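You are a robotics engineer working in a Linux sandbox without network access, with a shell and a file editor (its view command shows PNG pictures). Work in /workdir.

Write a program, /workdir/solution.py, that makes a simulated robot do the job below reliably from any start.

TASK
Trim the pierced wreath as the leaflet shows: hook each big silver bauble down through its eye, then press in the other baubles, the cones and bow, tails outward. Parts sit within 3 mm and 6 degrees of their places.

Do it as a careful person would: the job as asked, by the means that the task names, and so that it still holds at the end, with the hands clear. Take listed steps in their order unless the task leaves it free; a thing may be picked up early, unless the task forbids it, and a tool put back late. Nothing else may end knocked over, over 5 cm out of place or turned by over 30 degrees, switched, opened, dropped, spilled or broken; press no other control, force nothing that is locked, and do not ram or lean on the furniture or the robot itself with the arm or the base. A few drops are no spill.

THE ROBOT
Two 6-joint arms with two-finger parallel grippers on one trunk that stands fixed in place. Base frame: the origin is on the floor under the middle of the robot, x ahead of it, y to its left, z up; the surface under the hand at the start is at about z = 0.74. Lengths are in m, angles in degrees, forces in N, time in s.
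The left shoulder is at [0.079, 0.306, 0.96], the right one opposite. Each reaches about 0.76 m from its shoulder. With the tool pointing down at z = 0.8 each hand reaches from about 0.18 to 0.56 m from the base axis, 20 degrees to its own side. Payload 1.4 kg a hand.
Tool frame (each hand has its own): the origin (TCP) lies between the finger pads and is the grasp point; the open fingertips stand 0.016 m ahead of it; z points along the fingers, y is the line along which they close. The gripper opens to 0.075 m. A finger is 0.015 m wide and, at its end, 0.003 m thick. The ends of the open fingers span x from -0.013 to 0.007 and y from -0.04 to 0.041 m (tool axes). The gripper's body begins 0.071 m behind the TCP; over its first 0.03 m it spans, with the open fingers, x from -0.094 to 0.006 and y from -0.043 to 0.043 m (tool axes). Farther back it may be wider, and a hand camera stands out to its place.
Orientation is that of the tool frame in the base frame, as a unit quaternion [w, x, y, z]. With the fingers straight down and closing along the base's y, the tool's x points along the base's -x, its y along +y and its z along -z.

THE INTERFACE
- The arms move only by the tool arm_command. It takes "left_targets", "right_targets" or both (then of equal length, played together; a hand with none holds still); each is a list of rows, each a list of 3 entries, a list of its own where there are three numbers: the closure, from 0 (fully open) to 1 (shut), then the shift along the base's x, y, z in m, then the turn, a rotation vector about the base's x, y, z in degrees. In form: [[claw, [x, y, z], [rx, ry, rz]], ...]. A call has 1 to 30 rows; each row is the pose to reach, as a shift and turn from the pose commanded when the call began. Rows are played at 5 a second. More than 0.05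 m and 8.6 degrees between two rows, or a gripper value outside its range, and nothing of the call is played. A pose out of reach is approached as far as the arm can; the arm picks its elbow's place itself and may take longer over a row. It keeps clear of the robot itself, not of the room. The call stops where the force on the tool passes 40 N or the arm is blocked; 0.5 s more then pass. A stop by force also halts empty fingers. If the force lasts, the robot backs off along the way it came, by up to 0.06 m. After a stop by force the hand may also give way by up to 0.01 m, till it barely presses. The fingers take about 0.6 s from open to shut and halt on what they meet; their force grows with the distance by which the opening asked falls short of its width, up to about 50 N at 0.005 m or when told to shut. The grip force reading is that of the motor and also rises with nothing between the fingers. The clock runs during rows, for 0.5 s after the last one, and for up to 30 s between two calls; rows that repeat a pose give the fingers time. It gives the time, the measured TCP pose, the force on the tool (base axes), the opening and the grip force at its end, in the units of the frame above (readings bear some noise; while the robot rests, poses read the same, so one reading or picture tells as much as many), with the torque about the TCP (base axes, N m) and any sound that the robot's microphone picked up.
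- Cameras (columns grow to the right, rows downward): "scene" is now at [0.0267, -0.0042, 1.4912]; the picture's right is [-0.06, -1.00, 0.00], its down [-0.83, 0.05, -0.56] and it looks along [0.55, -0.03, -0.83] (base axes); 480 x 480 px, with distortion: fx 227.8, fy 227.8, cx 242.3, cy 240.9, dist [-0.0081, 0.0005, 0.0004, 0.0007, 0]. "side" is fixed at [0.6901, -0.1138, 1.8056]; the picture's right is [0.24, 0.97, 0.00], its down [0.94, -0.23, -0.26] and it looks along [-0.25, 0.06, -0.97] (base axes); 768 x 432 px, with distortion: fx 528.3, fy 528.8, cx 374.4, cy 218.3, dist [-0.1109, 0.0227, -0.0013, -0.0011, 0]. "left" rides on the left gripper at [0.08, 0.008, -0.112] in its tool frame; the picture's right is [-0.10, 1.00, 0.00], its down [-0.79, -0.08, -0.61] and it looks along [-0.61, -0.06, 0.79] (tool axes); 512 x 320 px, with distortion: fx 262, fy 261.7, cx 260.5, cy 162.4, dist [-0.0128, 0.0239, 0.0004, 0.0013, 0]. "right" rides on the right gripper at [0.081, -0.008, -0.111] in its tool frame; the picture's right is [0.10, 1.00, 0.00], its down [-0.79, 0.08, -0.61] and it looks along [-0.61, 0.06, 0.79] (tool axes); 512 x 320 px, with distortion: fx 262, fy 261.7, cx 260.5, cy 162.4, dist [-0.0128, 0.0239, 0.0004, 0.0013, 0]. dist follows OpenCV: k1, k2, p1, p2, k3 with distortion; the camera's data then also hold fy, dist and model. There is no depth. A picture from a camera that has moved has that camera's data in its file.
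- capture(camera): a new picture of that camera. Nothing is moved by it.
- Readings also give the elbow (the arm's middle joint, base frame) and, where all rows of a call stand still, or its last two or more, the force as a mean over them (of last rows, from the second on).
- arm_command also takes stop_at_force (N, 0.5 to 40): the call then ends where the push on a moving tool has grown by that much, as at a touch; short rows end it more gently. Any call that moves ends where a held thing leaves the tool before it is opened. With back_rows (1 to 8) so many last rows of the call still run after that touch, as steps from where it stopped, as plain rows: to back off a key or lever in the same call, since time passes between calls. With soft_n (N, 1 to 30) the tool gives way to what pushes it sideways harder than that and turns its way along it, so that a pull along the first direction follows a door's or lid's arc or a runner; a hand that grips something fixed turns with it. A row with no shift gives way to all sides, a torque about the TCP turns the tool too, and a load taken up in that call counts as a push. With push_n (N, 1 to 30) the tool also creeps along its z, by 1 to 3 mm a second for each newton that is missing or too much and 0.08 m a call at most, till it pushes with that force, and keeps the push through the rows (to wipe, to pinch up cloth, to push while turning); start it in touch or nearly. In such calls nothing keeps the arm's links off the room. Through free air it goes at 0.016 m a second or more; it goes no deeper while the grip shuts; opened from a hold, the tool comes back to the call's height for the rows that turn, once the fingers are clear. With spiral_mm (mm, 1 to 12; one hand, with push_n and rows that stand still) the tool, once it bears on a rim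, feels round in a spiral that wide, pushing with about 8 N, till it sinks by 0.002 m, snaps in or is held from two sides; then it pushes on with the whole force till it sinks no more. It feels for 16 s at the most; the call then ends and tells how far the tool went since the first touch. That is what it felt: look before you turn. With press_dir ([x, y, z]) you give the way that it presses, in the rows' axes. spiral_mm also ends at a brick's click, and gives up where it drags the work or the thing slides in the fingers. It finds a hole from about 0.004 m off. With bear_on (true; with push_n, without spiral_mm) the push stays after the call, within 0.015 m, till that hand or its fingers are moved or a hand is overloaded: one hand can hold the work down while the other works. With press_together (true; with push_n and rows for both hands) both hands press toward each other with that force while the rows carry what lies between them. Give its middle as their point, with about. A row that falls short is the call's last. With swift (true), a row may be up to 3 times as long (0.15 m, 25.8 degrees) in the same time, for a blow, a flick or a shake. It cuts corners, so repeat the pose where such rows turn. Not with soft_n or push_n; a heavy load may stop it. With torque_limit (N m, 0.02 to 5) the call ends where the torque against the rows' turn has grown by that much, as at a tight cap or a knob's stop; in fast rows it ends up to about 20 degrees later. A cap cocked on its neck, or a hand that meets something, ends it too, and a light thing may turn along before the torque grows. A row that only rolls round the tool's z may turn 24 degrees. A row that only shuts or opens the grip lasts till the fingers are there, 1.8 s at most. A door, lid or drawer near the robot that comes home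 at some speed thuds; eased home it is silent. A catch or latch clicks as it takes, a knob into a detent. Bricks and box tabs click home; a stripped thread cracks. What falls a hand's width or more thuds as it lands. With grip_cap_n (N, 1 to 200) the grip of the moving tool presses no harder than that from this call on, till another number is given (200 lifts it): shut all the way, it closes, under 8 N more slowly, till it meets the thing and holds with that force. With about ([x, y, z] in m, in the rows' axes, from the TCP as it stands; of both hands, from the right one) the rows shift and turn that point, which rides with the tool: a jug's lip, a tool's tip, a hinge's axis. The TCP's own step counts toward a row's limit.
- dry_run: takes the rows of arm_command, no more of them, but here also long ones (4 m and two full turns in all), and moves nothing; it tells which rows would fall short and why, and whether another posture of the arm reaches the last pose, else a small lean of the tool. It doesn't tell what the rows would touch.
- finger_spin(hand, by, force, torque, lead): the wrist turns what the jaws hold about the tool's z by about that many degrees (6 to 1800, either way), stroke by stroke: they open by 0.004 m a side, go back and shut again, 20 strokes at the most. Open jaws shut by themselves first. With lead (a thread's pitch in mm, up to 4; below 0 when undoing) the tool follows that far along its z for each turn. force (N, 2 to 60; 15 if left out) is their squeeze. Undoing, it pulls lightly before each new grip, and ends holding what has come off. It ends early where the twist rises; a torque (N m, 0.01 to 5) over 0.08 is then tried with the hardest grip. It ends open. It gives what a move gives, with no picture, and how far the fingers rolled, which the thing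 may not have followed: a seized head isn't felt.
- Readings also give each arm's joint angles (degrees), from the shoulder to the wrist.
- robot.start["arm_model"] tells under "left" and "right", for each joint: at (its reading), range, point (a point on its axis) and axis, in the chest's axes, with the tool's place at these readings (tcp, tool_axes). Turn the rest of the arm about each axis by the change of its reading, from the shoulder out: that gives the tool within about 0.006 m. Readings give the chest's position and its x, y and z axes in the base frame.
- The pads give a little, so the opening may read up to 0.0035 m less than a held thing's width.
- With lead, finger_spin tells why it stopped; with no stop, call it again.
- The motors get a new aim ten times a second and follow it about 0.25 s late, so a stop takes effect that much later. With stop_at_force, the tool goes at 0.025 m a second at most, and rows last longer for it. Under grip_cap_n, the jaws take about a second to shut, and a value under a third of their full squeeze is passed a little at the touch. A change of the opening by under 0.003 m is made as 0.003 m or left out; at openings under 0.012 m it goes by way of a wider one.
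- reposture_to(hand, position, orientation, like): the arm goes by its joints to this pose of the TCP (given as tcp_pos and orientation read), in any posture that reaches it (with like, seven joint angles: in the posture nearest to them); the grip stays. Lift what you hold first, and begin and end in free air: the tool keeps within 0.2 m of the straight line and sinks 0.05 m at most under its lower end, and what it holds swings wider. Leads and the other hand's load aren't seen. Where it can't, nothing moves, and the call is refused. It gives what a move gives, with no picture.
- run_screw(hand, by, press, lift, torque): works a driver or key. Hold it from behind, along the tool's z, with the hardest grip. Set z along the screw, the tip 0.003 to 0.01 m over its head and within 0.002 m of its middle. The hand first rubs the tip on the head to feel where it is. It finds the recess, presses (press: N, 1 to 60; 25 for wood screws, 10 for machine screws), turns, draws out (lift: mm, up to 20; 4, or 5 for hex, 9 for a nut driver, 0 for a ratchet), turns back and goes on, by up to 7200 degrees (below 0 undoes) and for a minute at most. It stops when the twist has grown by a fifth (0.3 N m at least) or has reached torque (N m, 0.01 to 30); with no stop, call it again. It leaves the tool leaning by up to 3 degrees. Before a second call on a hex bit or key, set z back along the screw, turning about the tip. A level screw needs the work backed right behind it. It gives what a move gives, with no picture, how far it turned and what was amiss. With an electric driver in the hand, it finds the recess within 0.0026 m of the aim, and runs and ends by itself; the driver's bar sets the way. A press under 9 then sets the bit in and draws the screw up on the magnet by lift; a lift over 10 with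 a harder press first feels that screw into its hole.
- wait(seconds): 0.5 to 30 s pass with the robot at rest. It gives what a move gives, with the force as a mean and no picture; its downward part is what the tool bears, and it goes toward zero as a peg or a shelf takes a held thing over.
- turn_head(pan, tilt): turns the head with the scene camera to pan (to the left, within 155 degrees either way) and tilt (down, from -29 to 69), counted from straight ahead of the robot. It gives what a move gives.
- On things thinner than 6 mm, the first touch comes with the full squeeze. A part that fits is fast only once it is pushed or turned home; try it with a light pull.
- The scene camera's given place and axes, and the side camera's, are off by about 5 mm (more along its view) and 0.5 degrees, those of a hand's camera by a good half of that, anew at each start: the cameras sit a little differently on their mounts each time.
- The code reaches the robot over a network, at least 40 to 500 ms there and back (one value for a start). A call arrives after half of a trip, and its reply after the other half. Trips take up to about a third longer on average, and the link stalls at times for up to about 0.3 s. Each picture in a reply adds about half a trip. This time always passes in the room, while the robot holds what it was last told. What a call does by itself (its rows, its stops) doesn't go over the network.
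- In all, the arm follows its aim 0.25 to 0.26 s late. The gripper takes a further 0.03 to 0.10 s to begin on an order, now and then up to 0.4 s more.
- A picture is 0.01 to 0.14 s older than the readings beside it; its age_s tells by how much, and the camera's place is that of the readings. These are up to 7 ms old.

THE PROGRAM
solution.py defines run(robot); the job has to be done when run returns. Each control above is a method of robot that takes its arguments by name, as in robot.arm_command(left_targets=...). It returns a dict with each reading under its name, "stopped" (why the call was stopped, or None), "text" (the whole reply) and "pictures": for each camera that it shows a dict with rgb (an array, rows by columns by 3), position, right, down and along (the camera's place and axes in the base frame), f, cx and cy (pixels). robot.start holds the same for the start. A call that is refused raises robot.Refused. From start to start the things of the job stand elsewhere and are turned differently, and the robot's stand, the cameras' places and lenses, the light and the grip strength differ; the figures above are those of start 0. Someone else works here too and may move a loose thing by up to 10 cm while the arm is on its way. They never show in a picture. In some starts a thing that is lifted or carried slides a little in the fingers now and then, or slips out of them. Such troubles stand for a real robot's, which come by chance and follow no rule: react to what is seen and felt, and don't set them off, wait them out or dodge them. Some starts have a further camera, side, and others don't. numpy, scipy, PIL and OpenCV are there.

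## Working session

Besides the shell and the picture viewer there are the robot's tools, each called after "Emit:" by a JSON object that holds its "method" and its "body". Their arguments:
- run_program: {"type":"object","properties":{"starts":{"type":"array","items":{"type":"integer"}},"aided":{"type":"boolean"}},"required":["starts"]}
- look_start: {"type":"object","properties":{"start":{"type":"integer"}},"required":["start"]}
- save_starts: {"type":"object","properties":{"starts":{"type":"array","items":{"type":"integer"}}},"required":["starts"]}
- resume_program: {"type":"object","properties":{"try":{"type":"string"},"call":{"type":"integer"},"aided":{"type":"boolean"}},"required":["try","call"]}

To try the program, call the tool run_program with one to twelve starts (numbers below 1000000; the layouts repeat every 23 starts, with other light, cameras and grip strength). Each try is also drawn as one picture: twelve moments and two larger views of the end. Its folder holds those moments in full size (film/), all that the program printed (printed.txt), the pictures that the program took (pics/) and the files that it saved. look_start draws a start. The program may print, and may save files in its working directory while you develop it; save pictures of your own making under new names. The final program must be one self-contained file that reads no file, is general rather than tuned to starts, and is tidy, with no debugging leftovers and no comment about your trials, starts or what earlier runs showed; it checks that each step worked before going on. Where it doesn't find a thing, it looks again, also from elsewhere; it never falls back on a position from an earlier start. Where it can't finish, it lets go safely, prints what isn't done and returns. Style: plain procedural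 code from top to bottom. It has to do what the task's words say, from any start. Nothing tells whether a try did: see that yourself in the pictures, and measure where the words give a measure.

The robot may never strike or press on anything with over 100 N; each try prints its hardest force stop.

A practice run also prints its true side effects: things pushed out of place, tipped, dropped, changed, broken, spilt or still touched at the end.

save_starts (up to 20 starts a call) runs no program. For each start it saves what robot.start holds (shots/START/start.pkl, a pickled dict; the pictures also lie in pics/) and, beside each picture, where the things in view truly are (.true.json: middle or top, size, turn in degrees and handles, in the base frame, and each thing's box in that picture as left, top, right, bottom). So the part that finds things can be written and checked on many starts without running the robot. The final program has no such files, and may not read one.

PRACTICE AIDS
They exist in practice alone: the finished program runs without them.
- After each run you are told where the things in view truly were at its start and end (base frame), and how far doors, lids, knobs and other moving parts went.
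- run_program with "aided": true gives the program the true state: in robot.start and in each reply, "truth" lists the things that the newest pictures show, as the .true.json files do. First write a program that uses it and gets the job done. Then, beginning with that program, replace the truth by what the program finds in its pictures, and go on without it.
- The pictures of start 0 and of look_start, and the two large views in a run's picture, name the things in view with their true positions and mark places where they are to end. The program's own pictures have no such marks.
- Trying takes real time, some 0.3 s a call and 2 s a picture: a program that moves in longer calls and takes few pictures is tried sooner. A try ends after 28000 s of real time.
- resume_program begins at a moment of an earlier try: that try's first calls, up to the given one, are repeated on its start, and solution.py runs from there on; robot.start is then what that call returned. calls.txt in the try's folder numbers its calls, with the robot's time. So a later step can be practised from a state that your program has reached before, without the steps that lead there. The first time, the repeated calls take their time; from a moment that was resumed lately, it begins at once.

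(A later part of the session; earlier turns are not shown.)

```bash
cd /workdir && cat src/e_fit.py; ls v | head -80; ls runs/036_start10 | head -20
```

```text
# ---------------------------------------------------------------- fitting shapes to pictures

VIEW_NOISE = np.array([0.7, 0.7, 0.4])
DIMPLE_HEIGHT = 0.7905


def between(value, low, high):
    return np.clip((value - low) / (high - low), 0, 1)


def cue(view, name):
    """How much each pixel looks like one of the parts' materials, from 0 to 1."""
    if name not in view.cues:
        R, G, B = np.log(cv2.GaussianBlur(view.rgb, (0, 0), 0.7)).transpose(2, 0, 1)
        light = cv2.GaussianBlur(np.log(view.rgb.mean(2)), (0, 0), 0.6)
        if name == "wire":
            box = np.ones((5, 5), np.uint8)
            ridges = [cv2.morphologyEx(light, way, box) for way in (cv2.MORPH_TOPHAT, cv2.MORPH_BLACKHAT)]
            likeness = between(np.maximum(*ridges), 0.05, 0.2)
        elif name == "cone":
            rough = np.clip(np.abs(light - cv2.GaussianBlur(light, (0, 0), 1.8)) * 2000, 0, 255).astype(np.uint8)
            likeness = (between(cv2.medianBlur(rough, 5) / 2000, 0.007, 0.025) * between(light, 5.2, 4.7)
                        * between(R - G, 0.19, 0.29) * between(R - G, 0.7, 0.55) * between(R + B - 2 * G, -0.25, -0.1))
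        else:
            likeness = {"red": between(R + B - 2 * G, 0.25, 0.9),
                        "bow": between(R + B - 2 * G, 0.18, 0.4),
                        "gold": between(G - B, 0.4, 0.58) * between(R - G, 0.08, 0.16) * between(R - G, 0.7, 0.55),
                        "bead": between(B - R, 0.2, 0.55),
                        "stem": between(G - 0.85 * R - 0.15 * B, -0.04, 0.08),
                        "silver": between(B - R, -0.35, -0.15) * between(light, 4.3, 4.8)}[name]
        view.cues[name] = (likeness * view.free).astype(np.float32)
    return view.cues[name]


def unhidden(eye, points, parts=()):
    """Whether none of the given parts' spheres and no fixed thing stands between the eye and each point."""
    steps = np.array([1, 5, 10, 16, 24, 34, 48, 70, 100, 140])[:, None] * MM
    on_the_way = points[..., None, :] + unit(eye - points)[..., None, :] * steps
    return distance_to_room(on_the_way.reshape(-1, 3), parts, MM).reshape(on_the_way.shape[:-1]).min(-1) > 0


def outline(shape, view, T):
    """Points on the outline of a shape at the pose T, their normals in the picture and their pieces' numbers."""
    hulls, rows = [], []
    for piece in shape.solids:
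        pixels = project(view, carry(T, piece))
        ring = cv2.convexHull(pixels.astype(np.float32), returnPoints=False)[:, 0]
        ring = np.r_[ring, ring[0]]
        sides = np.diff(pixels[ring], axis=0)
        normals, run = unit(sides)[:, ::-1] * [1, -1], np.r_[0, np.cumsum(norm(sides))]
        at = np.arange(1, run[-1], max(2, run[-1] / 80))
        side = np.searchsorted(run, at) - 1
        share = ((at - run[side]) / norm(sides)[side])[:, None]
        rows.append((piece[ring[side]] * (1 - share) + piece[ring[side + 1]] * share, normals[side]))
        hulls.append((normals, (normals * pixels[ring[:-1]]).sum(1)))
    for wire in shape.wires:
        rows.append((wire, unit(np.gradient(project(view, carry(T, wire)), axis=0))[:, ::-1] * [1, -1]))
    points, normals = (np.concatenate(column) for column in zip(*rows))
    pieces = np.repeat(np.arange(len(rows)), [len(row[0]) for row in rows])
    pixels, outer = project(view, carry(T, points)), np.ones(len(points), bool)
    for k, (sides, limits) in enumerate(hulls):
        outer &= (pieces == k) | ((pixels @ sides.T - limits).max(1) > 1.2)
    return points[outer], normals[outer], pieces[outer]


def find_edges(part, view, T, reach):
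    """Match the visible outline of a part at the pose T to edges and thin lines in the picture."""
    shape = part.shape
    points, normals, pieces = outline(shape, view, T)
    if len(points):
        shown = seen(view, carry(T, points)) & unhidden(view.pose[:3, 3], carry(T, points), part_spheres(part))
        points, normals, pieces = points[shown], normals[shown], pieces[shown]
    if len(points) < 8:
        return None
    pixels = project(view, carry(T, points))
    slide, inside, outside, middle = edge_profiles(view.rgb, pixels, normals, reach + 1.5)
    light = middle.mean((1, 2))[:, None]
    strength = norm(inside - outside)[:, 3:-3] / light / 1.7
    merit = np.minimum(strength, 0.12 + 0.2 * strength) / 0.15
    for name in set(shape.materials) - {"silver", "wire"}:
        own = np.array(shape.materials)[pieces] == name
        if own.any():
            _, within, beyond, _ = edge_profiles(cue(view, name), pixels[own], normals[own], reach + 1.5)
            merit[own] *= np.clip(2 * (within[:, 2:-4] - beyond[:, 4:-2]), 0.05, 1)
    wire = pieces >= len(shape.solids)
    before, after, on = inside[wire, :-6], outside[wire, 6:], middle[wire, 3:-3]
    strength[wire] = (norm(2 * on - before - after) - 0.8 * norm(before - after)) / light[wire] / 3.4
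    merit[wire] = np.clip(strength[wire], 0, 0.1 + 0.2 * strength[wire]) / 0.1
    slide = slide[3:-3]
    offset, _, merit = strongest(slide, strength, merit * np.exp(-0.5 * (slide / reach) ** 2))
    return Record(view=view, points=points, normals=normals, pieces=pieces, trust=np.minimum(merit, 1),
                  found=pixels + normals * offset[:, None])


def edge_misses(edges, T):
    return ((project(edges.view, carry(T, edges.points)) - edges.found) * edges.normals).sum(-1)


def fit_part(part, views, T, stiffness, reaches=(8, 5, 3, 2, 2), prior=None):
    """Refine a part's pose on its outline in the views, in each of which it may be shifted or swollen a little."""
    prior, count = T if prior is None else prior, len(part.shape.materials)
    for reach in reaches:
        matches = [edges for view in views if (edges := find_edges(part, view, T, reach))]
        slips = np.zeros((len(matches), 3))
        for _ in range(3):
            normal, gradient, couplings = stiffness.copy(), stiffness @ difference(T, prior), []
            for edges, slip in zip(matches, slips):
                misses = edge_misses(edges, nudged(T, SMALL_STEPS))
                J = np.c_[(misses[1:] - misses[0]).T / 1e-5, edges.normals, edges.pieces < len(part.shape.solids)]
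                edges.miss = misses[0] + J[:, 6:] @ slip
                weighted = J.T * edges.trust / (1 + (2.5 * edges.miss / reach) ** 2)
                H, g = weighted @ J, weighted @ misses[0]
                own = np.linalg.inv(H[6:, 6:] + np.diag((VIEW_NOISE * [edges.view.slack, edges.view.slack, 1]) ** -2))
                normal += H[:6, :6] - H[:6, 6:] @ own @ H[6:, :6]
                gradient += g[:6] - H[:6, 6:] @ own @ g[6:]
                couplings.append((own, H[6:, :6], g[6:]))
            step = -np.linalg.solve(normal, gradient)
            T, slips = nudged(T, step), [-own @ (g + H @ step) for own, H, g in couplings]
    met, expected = np.zeros((2, count))
    for edges in matches:
        edges.met = (edges.trust > 0.2) & (np.abs(edges.miss) < 1.2)
        met += np.bincount(edges.pieces, edges.met, count)
        expected += np.bincount(edges.pieces, minlength=count)
    return Record(pose=T, covariance=np.linalg.inv(normal), met=met, expected=expected, matches=matches, slips=slips)


def probe_merit(shape, views, T):
    """How well the colours agree with the shape at each of the poses T."""
    merit = np.zeros(len(T))
    for view in views:
        centres = project(view, T[:, None, :3, 3])
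        radius = shape.core * view.focal[0] / norm(T[0, :3, 3] - view.pose[:3, 3])
        for name, points, weight in shape.probes:
            pixels = project(view, carry(T, points))
            likeness = cv2.GaussianBlur(cv2.dilate(cue(view, name), np.ones((1 + 2 * (name == "wire"),) * 2)), (0, 0), 1)
            counted = norm(pixels - centres) > radius if norm(points).min() > shape.core else 1
            merit += weight * (sample(likeness - 0.3 * view.free, pixels) * counted).mean(1)
    heights = carry(T, shape.spheres[:, :3])[..., 2] - shape.spheres[:, 3]
    return merit / len(views) - np.maximum(TABLE - 0.002 - heights.min(1), 0) / 0.02 - heights[:, -1] / 0.3


def likely_poses(shape, views, centre, spread):
    """A few distinct poses near a centre that agree best with the colours in the views."""
    T = pose(centre + random.normal(size=(12000, 3)) * spread / 2, Rotation.random(12000, random).as_matrix())
    merit = probe_merit(shape, views, T)
    for keep, angle in ((150, 14), (80, 10), (40, 7), (20, 5), (12, 3), (6, 0)):
        marks, chosen = carry(T, shape.marks), []
        for i in np.argsort(-merit)[:600]:
            if len(chosen) < keep and (norm(marks[chosen] - marks[i]).max(-1, initial=0) > 0.006).all():
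                chosen.append(i)
        T = T[chosen]
        if not angle:
            return T
        steps = random.normal(size=(len(T), 2400 // keep, 6)) * np.repeat([spread * angle / 14, angle * DEG], 3)
        trials = nudged(T[:, None], steps * (np.arange(steps.shape[1]) > 0)[:, None])
        merits = probe_merit(shape, views, trials.reshape(-1, 4, 4)).reshape(len(T), -1)
        T, merit = trials[np.arange(len(T)), merits.argmax(1)], merits.max(1)


def votes(shape, views, centres):
    """How well a blob of the shape's colour and size shows at each centre, over the views that can see it."""
    around = polar(1, np.arange(8) * np.pi / 4)[:, :2]
    total, count = np.zeros((2, len(centres)))
    for view in views:
        pixels, distance = project(view, centres), norm(centres - view.pose[:3, 3])
        shown = seen(view, centres)
        if shown.any():
            shown[shown] = unhidden(view.pose[:3, 3], centres[shown] + UP * shape.core / 2)
        offsets = around * (shape.core * view.focal[0] / distance)[:, None, None]
        likeness = cv2.GaussianBlur(cue(view, shape.materials[0]), (0, 0), 1.5)
        inner, middle, outer = (sample(likeness, pixels[:, None] + k * offsets).mean(1) for k in (0.3, 0.65, 1.5))
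        weight = shown * np.minimum(0.3 / distance, 1.5) ** 2
        total, count = total + weight * ((inner + middle) / 2 - 0.7 * outer), count + weight
    return total / (count + 0.3)


def grid(low, high, cell):
    return np.stack(np.meshgrid(*map(np.arange, low, high, [cell] * 3), indexing="ij"), -1).reshape(-1, 3)


def spring(shift, angle):
    return np.diag(np.r_[np.ones(3) * shift, np.ones(3) * angle] ** -2.0)


def edge_field(view):
    """The direction of the edges in a picture, as the cosine and sine of twice their normal's angle."""
    if "edges" not in view.cues:
        image = cv2.GaussianBlur(np.log(view.rgb), (0, 0), 0.8)
        dx, dy = (cv2.Sobel(image, -1, *order, scale=0.125) for order in ((1, 0), (0, 1)))
        xx, yy, xy = (cv2.GaussianBlur(product.mean(2), (0, 0), 0.7) for product in (dx * dx, dy * dy, dx * dy))
        view.cues["edges"] = np.dstack([xx - yy, 2 * xy]) * (view.free / (xx + yy + 0.012 ** 2))[..., None]
    return view.cues["edges"]


def rim_votes(shape, views, centres):
    """How well the rim of a ball shows around each of a set of centres."""
    total = np.zeros(len(centres))
    for view in views:
        pixels = project(view, ball_rims(view.pose[:3, 3], centres, shape.radius))
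        x, y = unit(np.roll(pixels, 1, 1) - np.roll(pixels, -1, 1)).transpose(2, 0, 1)
        total += (sample(edge_field(view), pixels) * np.dstack([y * y - x * x, -2 * x * y])).sum(-1).mean(1)
    return total / len(views)


def search_part(part, views, centre):
    """The best fit of a part that lies near a centre, turned any way."""
    shape = part.shape
    if shape.kind == "silver":
        centres = np.vstack([grid(np.r_[centre[:2] - 0.034, z], np.r_[centre[:2] + 0.034, z + MM], 1.5 * MM)
                             for z in (TABLE + shape.radius, DIMPLE_HEIGHT)])
        centre = centres[(rim_votes(shape, views, centres) + 0.3 * votes(shape, views, centres)).argmax()]
    else:
        centres = grid(centre - 0.024, centre + 0.024, 0.004)
        centre = centres[votes(shape, views, centres).argmax()]
        if shape.radius:
            centres = grid(centre - 0.012, centre + 0.012, 1.5 * MM)
            centre = centres[rim_votes(shape, views, centres).argmax()]
    return fit_any_way(part, views, centre)


def merit_of(shape, fit):
    return (fit.met - 0.4 * fit.expected) @ shape.importance


def fit_any_way(part, views, centre):
    shape, loose = part.shape, partial(fit_part, part, views, stiffness=spring(0.005, 0.2), reaches=(5, 3, 2))
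    starts = likely_poses(shape, views, centre, 0 if shape.radius else shape.core / 4)
    fits = [loose(T) for T in (pose(centre, part.pose[:3, :3]), *starts)]
    if shape.kind == "silver":
        level = [pose(centre) @ turn(2, heading(carry(T, shape.marks)[0] - centre)) for T in starts[:3]]
        fits = [loose(T, stiffness=spring(0.005, [2 * DEG, 2 * DEG, 0.2])) for T in level] + fits
    if shape.kind == "hook":
        fits += [loose(pose(centre) @ turn(2, spin * DEG) @ lie) for spin in (0, 30, 60) for lie in (turn(0, 90 * DEG), np.eye(4))]
        bead = max(fits, key=lambda fit: fit.met[0] - 0.4 * fit.expected[0]).pose
        fits += [loose(bead @ turn(1, quarter * DEG) @ turn(2, flip * DEG)) for quarter in (0, 90, 180, 270) for flip in (0, 180)]
    fits.insert(0, fit_part(part, views, part.pose, spring(0.003, 0.05)))
    return fits[np.argmax([merit_of(shape, fit) - min(2 * rank, 6) for rank, fit in enumerate(fits)])]
a.png
b.png
boards.pkl
cover.txt
cover1.txt
cover2.txt
fit_bow.pkl
fit_cone.pkl
fit_gold.pkl
fit_hook.pkl
fit_red.pkl
fit_silver.pkl
hy.png
lay0.png
lay1.png
layouts.pkl
layouts2.pkl
leaflet.png
par_bow.json
par_cone.json
par_gold.json
par_hook.json
par_red.json
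par_silver.json
calls.txt
ck_1006.pkl
ck_1020.pkl
ck_1064.pkl
ck_1102.pkl
ck_1124.pkl
ck_1148.pkl
ck_1181.pkl
ck_452.pkl
ck_487.pkl
ck_526.pkl
ck_573.pkl
ck_598.pkl
ck_644.pkl
ck_672.pkl
ck_699.pkl
ck_737.pkl
ck_778.pkl
ck_819.pkl
ck_851.pkl
```

View /workdir/start0/pics/000_side.png

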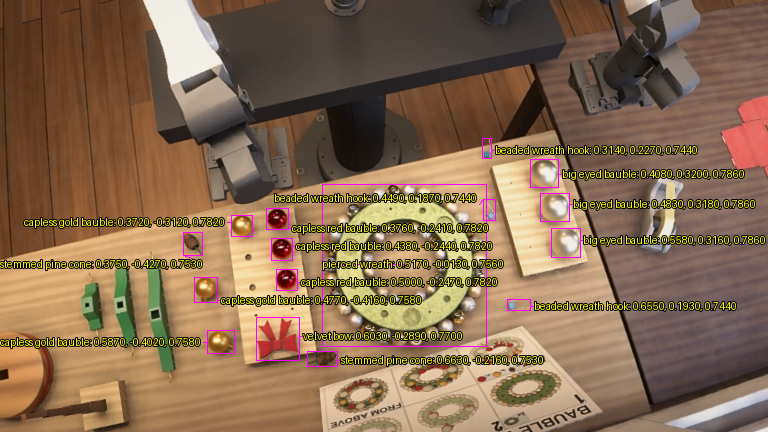

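View /workdir/v/leaflet.png

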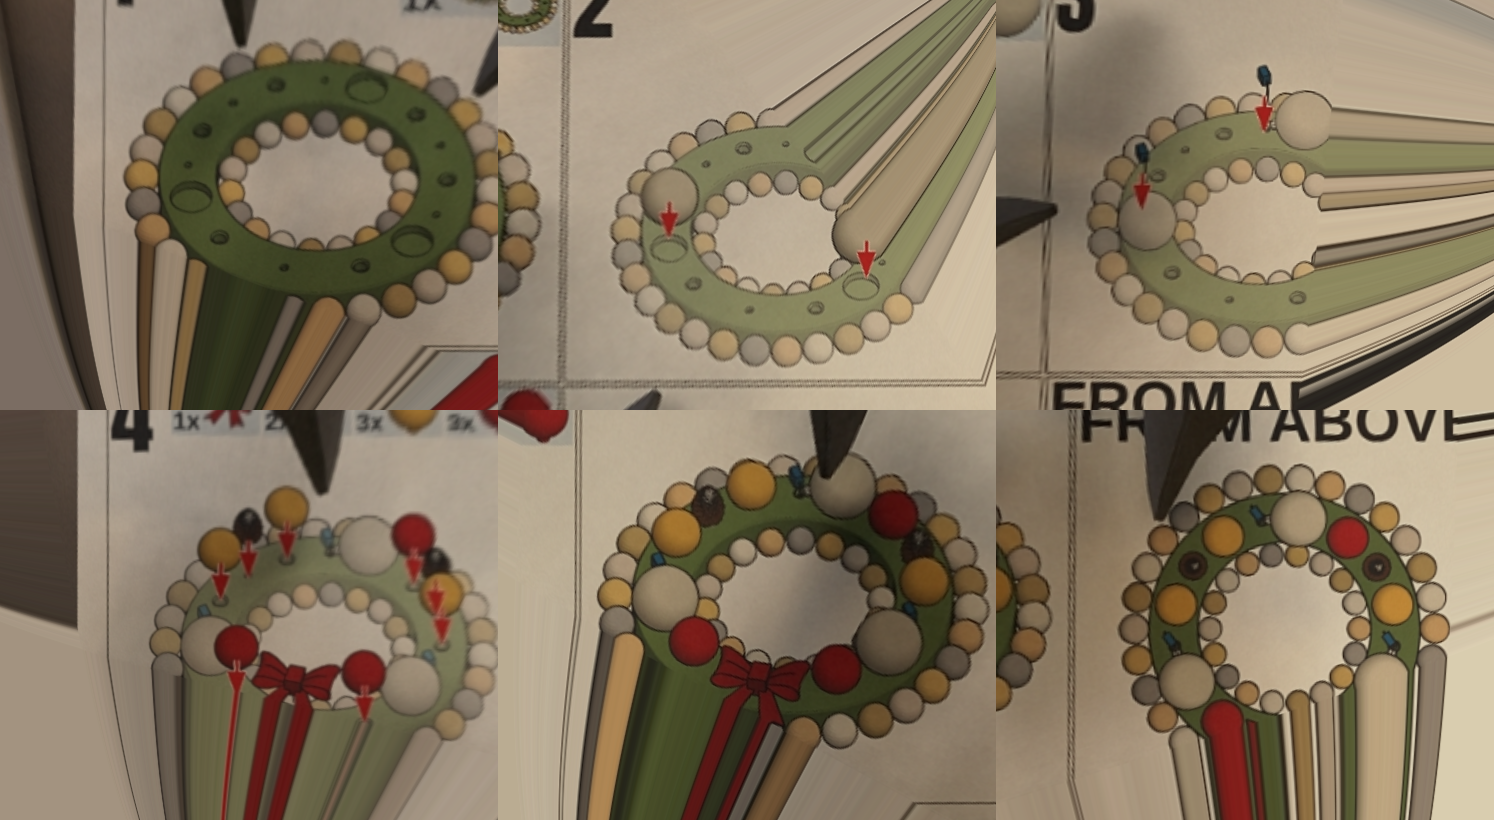

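```bash
cd /workdir && cat t8.py t37.py t18.py; grep -n "STEP" runs/036_start10/log.txt | head -50
```

```text
from t18 import *
ORDER=[0,3,1,4,2,5,12,13,6,7,8,9,10,11,14]
for s in map(int,sys.argv[1].split(',')):
    layout(s,0)
    for place in ORDER:
        kind=PLACES[place][0]; g=goals(place)[0]
        p=min([p for p in world.parts if p.kind==kind and p.place is None],key=lambda p:norm(p.pose[:3,3]-g[:3,3]))
        if len(sys.argv)<3 or kind in sys.argv[2]:
            for k in range(4):
                say(s,place,kind,p.pose[:2,3],end='')
                if plan(p,goals(place)): break
                try: L=plan_stroke(p); p.pose=shifted(p.pose,L.shift)
                except Trouble as t: say(s,place,'FAILED',t); break
        p.place=place; p.pose=g
from t34 import *
sel=[tuple(map(int,x.split('/'))) for x in sys.argv[1:]] or CASES
for s,place in sel:
    p=case(s,place); t0=time.time(); say(s,place,p.kind,'%.3f'%min(norm(p.pose[:2,3]-a.shoulder[:2]) for a in world.arms.values()),end='')
    for k in range(4):
        if plan(p,goals(place)): break
        try: L=plan_stroke(p); p.pose=shifted(p.pose,L.shift)
        except Trouble as t: say('  ',t); break
    say('    %.1fs'%(time.time()-t0))
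from dv import *
rec.restore(C,f'runs/016_start10/ck.pkl')
O=pickle.load(open('v/layouts2.pkl','rb'))
def layout(s,upto):
    L,world.wreath,world.boxes,E=O[s]; world.floor=TABLE; [setattr(world.arms[n],"errors",e) for n,e in E.items()]; world.parts=[new_part(*x) for x in L]
    for place,(kind,ang) in enumerate(PLACES[:upto]):
        p=[p for p in world.parts if p.kind==kind and p.place is None][0]; p.place=place; p.pose=goals(place)[0]
if __name__=='__main__':
  for s in (10,0,3):
    layout(s,3); p=[p for p in world.parts if p.kind=='hook'][0]
    R=stations(p); G,W=sample_grips(p.shape); G=G[W>.015]; W=W[W>.015]
    ang=np.arctan2(-G[:,2,2],np.abs(G[:,1,2]))/DEG   # tilt toward the legs when lying
    cam=np.sign(-G[:,2,0]*0+G[:,2,0])  # camera on the bead's side
    for name,sel in (('up',R[:,2,2]>.9),('lying table',(R[:,2,2]<.1)&(R[:,2,3]<.76)),('lying board',(R[:,2,2]<.1)&(R[:,2,3]>.76))):
        Q=R[sel][:120]
        for arm in world.arms.values():
            r,g=np.indices((len(Q),len(G))).reshape(2,-1); T=Q[r]@G[g]; ok=(T[:,2,2]<-.3)&np.isfinite(strain(joints_for(arm,T))); r,g=r[ok],g[ok]
            c=crowding(arm,p,Q[r],G[g],W[g],np.full(len(g),PLAY)); f=np.isfinite(c)
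            for sg in (1,-1):
                m=cam[g]==sg
                print(s,name,len(Q),arm.name,sg,'reach',np.histogram(ang[g][m],np.arange(20,75,5))[0],'free',np.histogram(ang[g][m&f],np.arange(20,75,5))[0])
1:STEP place 4 n 426 t 0
14:STEP place 5 n 452 t 913
26:STEP place 5 n 487 t 976
42:STEP place 5 n 526 t 1054
64:STEP place 5 n 573 t 1141
73:STEP place 6 n 598 t 1189
93:STEP place 7 n 644 t 1273
105:STEP place 7 n 672 t 1341
118:STEP place 8 n 699 t 1390
135:STEP place 9 n 737 t 1459
155:STEP place 10 n 778 t 1535
175:STEP place 11 n 819 t 1617
188:STEP place 11 n 851 t 1697
202:STEP place 12 n 876 t 1748
214:STEP place 12 n 902 t 1805
224:STEP place 12 n 925 t 1858
229:STEP place 12 n 931 t 1870
234:STEP place 12 n 940 t 1887
239:STEP place 12 n 947 t 1905
244:STEP place 12 n 953 t 1918
249:STEP place 12 n 959 t 1930
254:STEP place 12 n 966 t 1944
259:STEP place 12 n 974 t 1958
264:STEP place 12 n 982 t 1973
269:STEP place 12 n 990 t 1987
274:STEP place 12 n 996 t 2000
279:STEP place 12 n 1006 t 2016
286:STEP place 13 n 1026 t 2063
298:STEP place 13 n 1064 t 2143
315:STEP place 13 n 1102 t 2223
329:STEP place 13 n 1124 t 2275
343:STEP place 14 n 1148 t 2332
```

```bash
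cd /workdir && ls -la v/cover*; grep -c . v/cover*.txt; grep -n "no plan\|FAILED" v/cover.txt | cut -c1-150 | head -30; echo; grep -n "no plan\|FAILED" v/cover1.txt v/cover2.txt | cut -c1-150 | head -40; cat t34.py
```

```text
-rw-r--r-- 1 agent agent 50062 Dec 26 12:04 v/cover.txt
-rw-r--r-- 1 agent agent 26167 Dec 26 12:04 v/cover1.txt
-rw-r--r-- 1 agent agent 23895 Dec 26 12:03 v/cover2.txt
v/cover.txt:368
v/cover1.txt:193
v/cover2.txt:175
7:0 12 cone [ 0.66 -0.21]  no plan 6 at start 0 462 at goal 9655 9680 grips 2687 edges 125522
26:1 6 red [ 0.48 -0.11]  no plan 29 at start 330 570 at goal 4518 7265 grips 2319 edges 169671
52:3 3 hook [0.67 0.23]  no plan 11 at start 141 240 at goal 0 984 grips 2445 edges 268564
64:3 9 gold [ 0.74 -0.24]  no plan 8 at start 263 281 at goal 2599 3480 grips 2235 edges 130957
66:3 9 gold [ 0.67 -0.2 ]  no plan 31 at start 353 458 at goal 211 3431 grips 2406 edges 157173
107:6 5 hook [0.77 0.41]  no plan 0 at start 0 0 at goal 1254 1254 grips 2239 edges 207512
210:13 3 hook [ 0.18 -0.09]  no plan 5 at start 0 186 at goal 1762 2032 grips 2435 edges 298304
218:13 13 cone [ 0.19 -0.4 ]  no plan 11 at start 0 473 at goal 35882 35941 grips 2665 edges 169336
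264:16 12 cone [ 0.29 -0.4 ]  no plan 10 at start 0 471 at goal 30264 30316 grips 2669 edges 176719
319:19 14 bow [ 0.72 -0.21]  no plan 0 at start 0 0 at goal 837 837 grips 1377 edges 228295
321:19 14 bow [ 0.69 -0.29]  no plan 0 at start 0 0 at goal 824 824 grips 1354 edges 206148

v/cover1.txt:7:0 12 cone [ 0.66 -0.21]  no plan 6 at start 0 462 at goal 9655 9680 grips 2687 edges 125522
v/cover1.txt:26:1 6 red [ 0.48 -0.11]  no plan 29 at start 330 570 at goal 4518 7265 grips 2319 edges 169671
v/cover1.txt:52:3 3 hook [0.67 0.23]  no plan 11 at start 141 240 at goal 0 984 grips 2445 edges 268564
v/cover1.txt:64:3 9 gold [ 0.74 -0.24]  no plan 8 at start 263 281 at goal 2599 3480 grips 2235 edges 130957
v/cover1.txt:66:3 9 gold [ 0.67 -0.2 ]  no plan 31 at start 353 458 at goal 211 3431 grips 2406 edges 157173
v/cover1.txt:107:6 5 hook [0.77 0.41]  no plan 0 at start 0 0 at goal 1254 1254 grips 2239 edges 207512
v/cover2.txt:17:13 3 hook [ 0.18 -0.09]  no plan 5 at start 0 186 at goal 1762 2032 grips 2435 edges 298304
v/cover2.txt:25:13 13 cone [ 0.19 -0.4 ]  no plan 11 at start 0 473 at goal 35882 35941 grips 2665 edges 169336
v/cover2.txt:71:16 12 cone [ 0.29 -0.4 ]  no plan 10 at start 0 471 at goal 30264 30316 grips 2669 edges 176719
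v/cover2.txt:126:19 14 bow [ 0.72 -0.21]  no plan 0 at start 0 0 at goal 837 837 grips 1377 edges 228295
v/cover2.txt:128:19 14 bow [ 0.69 -0.29]  no plan 0 at start 0 0 at goal 824 824 grips 1354 edges 206148
from t18 import *
CASES=[(0,13),(0,14),(1,7),(3,3),(3,11),(5,9),(6,4),(7,7),(8,7),(8,12),(8,14),(9,12),(11,5),(11,7),(11,13),(11,14),(13,4),(13,12),(14,14),(16,12),(17,14),(19,12),(19,14),(20,8),(21,5),(21,14)]
def case(s,place):
    layout(s,place); return [p for p in world.parts if p.kind==PLACES[place][0] and p.place is None][0]
def draw(p,half=.11,k=1.4):
    n=int(2*half*1e3*k); im=np.full((n,n,3),200,np.uint8); c=p.pose[:3,3]
    px=lambda P:np.round(np.stack([n/2-(P[...,1]-c[1])*1e3*k,n/2-(P[...,0]-c[0])*1e3*k],-1)).astype(np.int32)
    for name,(T,h) in [*world.boxes.items(),('trunk',TRUNK)]:
        pts=px(carry(T,np.array(list(itertools.product((-1,1),repeat=3)))*h)); cv2.polylines(im,[cv2.convexHull(pts)],True,(120,80,0),1)
    for r in (.0735,.1535): cv2.circle(im,tuple(px(world.wreath[:3,3])),int(r*1e3*k),(0,130,0),1)
    for o in world.parts:
        for s in placed(o.pose,o.shape.spheres): cv2.circle(im,tuple(px(s[:3])),max(1,int(s[3]*1e3*k)),(255,0,0) if o is p else (0,0,0),1)
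    return im
if __name__=='__main__':
    ims=[]
    for s,place in CASES:
        p=case(s,place); im=draw(p); d=min(norm(p.pose[:2,3]-a.shoulder[:2]) for a in world.arms.values())
        cv2.putText(im,'%d/%d %s d%.3f z%.0f t%.0f'%(s,place,p.kind,d,p.pose[2,3]*1e3,np.arccos(p.pose[2,2])/DEG),(3,14),0,.5,(0,0,160),1,cv2.LINE_AA); ims.append(np.pad(im,((1,1),(1,1),(0,0))))
    while len(ims)%6: ims.append(ims[0]*0)
    cv2.imwrite('v/a.png',np.vstack([np.hstack(ims[i:i+6]) for i in range(0,len(ims),6)])[...,::-1])
```

```bash
cd /workdir && ls runs/036_start10 | grep -v "^ck_\|^d_\|^m_"; ls runs/036_start10/film | head -20; ls runs/036_start10/pics | tail -5; cat runs/036_start10/printed.txt | head; du -sh runs; df -h /workdir | tail -1; sed -n 279,360p runs/036_start10/log.txt | cut -c1-220
```

```text
calls.txt
film
film.png
log.txt
pics
printed.txt
solution.py
00_714s.png
01_796s.png
02_886s.png
03_983s.png
04_1090s.png
05_1214s.png
06_1424s.png
07_1583s.png
08_1765s.png
09_1964s.png
10_2182s.png
11_2402s.png
985_right.png
995_right.json
995_right.png
998_left.json
998_left.png
resumed /workdir/runs/035_start10/ck_426.pkl 0.0
1.8G	runs
/dev/vda        252G  3.4G   78G   5% /
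STEP place 12 n 1006 t 2016
  plan cost 2.34 rounds 1 edges 304572 legs [('R', 26, 52, 9, 2.3)]
  register right 0.00 [ 0.11 -0.08 -0.07 -0.01 -0.   -0.01]
the wreath is not made out where it was
  wreath again 0.7694886839899413 [ 437.69 -101.18]
  wreath again 0.8139880952380952 [438.43 -98.97]
  wreath again 0.7678447678447677 [438.49 -99.07]
STEP place 13 n 1026 t 2063
  examine cone [455.92 -86.05 752.28] z [ 0.42  0.85 -0.31] [124.  47.] [151.  47.] ('TRUE', [0.455, -0.089, 0.755], 166.0, 108)
  off [-61.96 -65.97 -30.46 -97.09  47.33  -0.  ] False
  plan cost 7.05 rounds 65 edges 317503 legs [('L', 4, 24, -1000, 1.6), ('L', 4, 25, 0, 1.6), ('L', 26, 43, -1000, 1.7), ('L', 26, 47, 9, 2.2)]
  before the grip [-0.14 -1.05 -0.07  0.03  0.03 -0.04] [65. 28.] [77. 28.]
   at grip [ 0.03 -0.17  1.62  0.04  0.    0.07] t=2105 n=1044 tool [ 442.13 -104.34  771.09] F [ 1.5 -2.8 -3. ] gap 13.7 []
   closed on 4.2 t=2107 n=1045 tool [ 443.34 -104.07  771.26] F [ 1.9 -2.8 -0.1] gap 3.0 []
  in hand [ 0.77 -0.2   1.96 -0.37 -1.58 -0.04] [108.   0.] [125.   0.] [0 0] doubt [0.38 0.74] ('TRUE', [0.343, 0.228, 0.794], 10.0, 89)
   above [-0.19  0.17 -0.43  0.05 -1.08  0.31] t=2129 n=1055 tool [339.05 248.42 796.66] F [ 0.6 -0.8 -4.2] gap 3.0 []
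   sunk [-0.99 -0.07 -0.81  0.07 -0.99  0.26] stays 0.8 t=2134 n=1058 tool [336.85 248.63 792.28] F [-3.8 -1.3  3.6] gap 3.0 []
   bears [-0.95  0.07 -0.65  0.14 -1.02  0.27] t=2135 n=1059 tool [336.81 248.51 792.13] F [-1.9 -1.4  1. ] gap 3.0 []
  left at [ 0.79 -0.1   0.63 -0.14  1.02 -0.27]
STEP place 13 n 1064 t 2143
  examine cone [347.91 222.7  780.96] z [ 0.17 -0.99  0.  ] [102.  63.] [152.  63.] ('TRUE', [0.346, 0.229, 0.781], 10.0, 90)
  off [-169.97  242.78   -3.7    88.64   15.38    0.  ] False
  plan cost 5.09 rounds 15 edges 317222 legs [('L', 26, 35, -1000, 1.9), ('L', 26, 55, 9, 3.2)]
  before the grip [-0.47  0.36 -0.07  0.01  0.03  0.36] [72. 28.] [73. 28.]
   at grip [-0.67  0.84 -1.53 -0.69 -1.01 -0.69] t=2172 n=1077 tool [349.75 216.99 789.61] F [-0.3 -1.1 -2.8] gap 35.0 []
   closed on 26.5 t=2174 n=1078 tool [349.79 217.   789.76] F [ 0.8 -0.7 -0.2] gap 25.7 []
  register left 0.50 [ 0.24  0.49 -0.8   0.06  0.02  0.03]
  register right 0.56 [-0.13 -0.18 -0.04  0.    0.03 -0.01]
  in hand [ 0.39 -0.2  -0.67 -0.18  1.13  0.1 ] [28. 10.] [43. 17.] [ 0 10] doubt [0.72 0.88] ('TRUE', [0.516, -0.014, 0.813], 58.0, 1)
  register right 0.37 [-0.97  1.54 -0.32  0.07  0.03  0.07]
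  in hand [ 1.86  0.17 -1.48 -1.    0.34  1.51] [36. 29.] [56. 37.] [ 0 11 18] doubt [0.49 0.76] ('TRUE', [0.516, -0.014, 0.812], 58.0, 1)
   above [ 0.06  0.37  0.03  0.52 -0.08 -0.42] t=2202 n=1090 tool [513.48 -16.09 813.83] F [-2.4  1.2  3.1] gap 25.7 []
   sunk [ 0.35  0.04  2.23  0.4  -0.27 -0.43] stays 0.8 t=2206 n=1093 tool [512.25 -15.12 807.05] F [-4.2  3.4  3.3] gap 25.7 []
   bears 2.0 [-3.09  2.22 -7.49  0.97  0.64 -0.41] t=2210 n=1095 tool [515.03 -16.88 806.83] F [0.1 0.4 2.8] gap 25.7 []
   bears 4.0 [-0.63  0.74  6.84  0.48 -0.08 -0.39] t=2214 n=1097 tool [513.1  -15.75 792.61] F [ 0.  -0.6  5.2] gap 25.7 []
  left at [ 0.68 -0.45  2.16 -0.48  0.08  0.39]
STEP place 13 n 1102 t 2223
  register left 0.59 [ 0.55 -0.23 -0.49  0.02 -0.04  0.03]
  register left 0.31 [ 0.05 -0.18  0.3  -0.02 -0.01 -0.01]
  examine cone [519.35 -22.45 786.95] z [-0.01  0.01  1.  ] [60.  0.] [138.   0.] ('TRUE', [0.52, -0.019, 0.781], 59.0, 0)
  register left 0.00 [ 0. -0. -0. -0.  0.  0.]
  examine cone [519.57 -22.64 787.04] z [-0.03  0.03  1.  ] [123.   0.] [219.   0.] ('TRUE', [0.52, -0.019, 0.781], 59.0, 0)
  register right 0.00 [ 0. -0. -0.  0.  0. -0.]
  examine cone [519.79 -22.83 785.87] z [-0.    0.02  1.  ] [175.   0.] [285.   0.] ('TRUE', [0.52, -0.019, 0.781], 59.0, 0)
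  register right 0.58 [-0.3   0.11  0.26 -0.    0.04 -0.03]
  examine cone [519.81 -22.68 786.04] z [-0.01  0.01  1.  ] [178.   0.] [278.   0.] ('TRUE', [0.52, -0.019, 0.781], 59.0, 0)
  off [ 1.93 -2.6   1.84 -0.69 -0.81  0.  ] True
  register right 0.44 [ 1.04  0.25 -0.43  0.01 -0.08 -0.02]
the wreath is not made out where it was
  wreath again 0.7304147465437789 [ 439.74 -100.14]
STEP place 13 n 1124 t 2275
  register left 0.29 [ 0.11 -0.21 -0.23 -0.01 -0.01  0.01]
  register left 0.00 [-0.2   0.14 -0.22  0.01  0.02 -0.  ]
  examine cone [520.21 -22.31 786.24] z [-0.03 -0.    1.  ] [117.   0.] [130.   0.] ('TRUE', [0.52, -0.019, 0.781], 59.0, 0)
  register left 0.66 [ 0.11  0.13 -0.5   0.03 -0.01  0.01]
  examine cone [520.09 -22.3  786.39] z [-0.05  0.01  1.  ] [150.   0.] [206.   0.] ('TRUE', [0.52, -0.019, 0.781], 59.0, 0)
  register left 0.51 [ 1.12 -0.13  0.29 -0.02 -0.04  0.08]
  examine cone [520.23 -22.35 786.59] z [-0.04  0.01  1.  ] [201.   0.] [267.   0.] ('TRUE', [0.52, -0.019, 0.781], 59.0, 0)
  register right 0.73 [-0.36 -0.14  0.13 -0.01  0.04  0.01]
  examine cone [520.41 -22.64 785.84] z [-0.01  0.    1.  ] [167.   0.] [259.   0.] ('TRUE', [0.52, -0.019, 0.781], 59.0, 0)
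  off [ 0.41 -0.61  1.64 -0.26 -0.65 -0.  ] True
  register right 0.69 [ 0.12  0.97 -0.29  0.07 -0.01 -0.01]
  before the grip [-1.06 -0.33 -0.02  0.    0.06  0.  ] [30.  0.] [38.  0.]
   poke from [-1.64 -0.57 -4.4  -0.08  0.88 -0.08] t=2321 n=1142 tool [520.61 -21.26 829.69] F [0.4 0.9 2.6] gap 9.4 []
STEP place 14 n 1148 t 2332
  examine bow [ 515.75 -356.52  779.39] z [0.01 0.   1.  ] [20.  0. 82. 62. 56. 89. 62. 64.] [ 20.   0.  97.  67.  59. 114.  73.  71.] ('TRUE', [0.51, -0.352, 0.77], -90.0, 0)
  off [ 193.71 -279.77    1.19   -0.16    0.58   11.1 ] False
  plan cost 2.02 rounds 1 edges 58533 legs [('R', 20, 3, -1000, 1.0), ('R', 20, 3, 0, 1.0)]
  before the grip [ 0.12  0.55 -0.18 -0.24 -0.16 -0.03] [ 9.  0. 43. 36. 31. 30. 33. 12.] [ 9.  0. 59. 37. 33. 34. 34. 13.]
   at grip [-0.41  0.22  0.83 -0.19 -0.57  0.14] t=2348 n=1157 tool [ 524.47 -356.08  792.47] F [-6.5  0.1  1.3] gap 28.9 ['snap']
   closed on 19.5 t=2349 n=1158 tool [ 524.5  -355.92  792.24] F [-9.   0.1  0.8] gap 19.1 ['snap']
  register right 0.82 [ 0.96 -0.4   0.38 -0.01 -0.08 -0.04]
  register left 0.58 [-1.25 -1.05  0.18 -0.04  0.03 -0.13]
  in hand [-0.67  0.29  0.56  0.07 -0.06 -0.03] [ 0.  5. 42. 46. 41. 31. 40. 13.] [ 0. 16. 68. 56. 56. 40. 52. 20.] [139  79] doubt [0.3 0.5] ('TRUE', [0.312, -0.073, 0.806], -101.0, 1)
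   above [ 0.1   0.39  0.16  0.4  -0.15  0.44] t=2371 n=1169 tool [332.34 -78.15 818.19] F [-0.6 -0.4 -0.7] gap 19.1 []
   sunk [ 0.53  0.99  2.17  0.63 -0.35  0.36] stays 0.8 t=2376 n=1172 tool [330.74 -79.86 811.66] F [-2.3 -2.   2.5] gap 19.1 []
   bears 2.0 [ 1.23  0.72 -3.45  1.08 -1.13  0.51] t=2380 n=1174 tool [330.64 -79.25 795.58] F [-0.9  0.6  4. ] gap 19.1 []
   press 8 t=2381 n=1175 tool [329.87 -79.23 793.3 ] F [ 1.2  3.  11.5] gap 19.1 ['snap']
  left at [-1.06  0.35  1.82 -0.82  1.15 -0.49]
```

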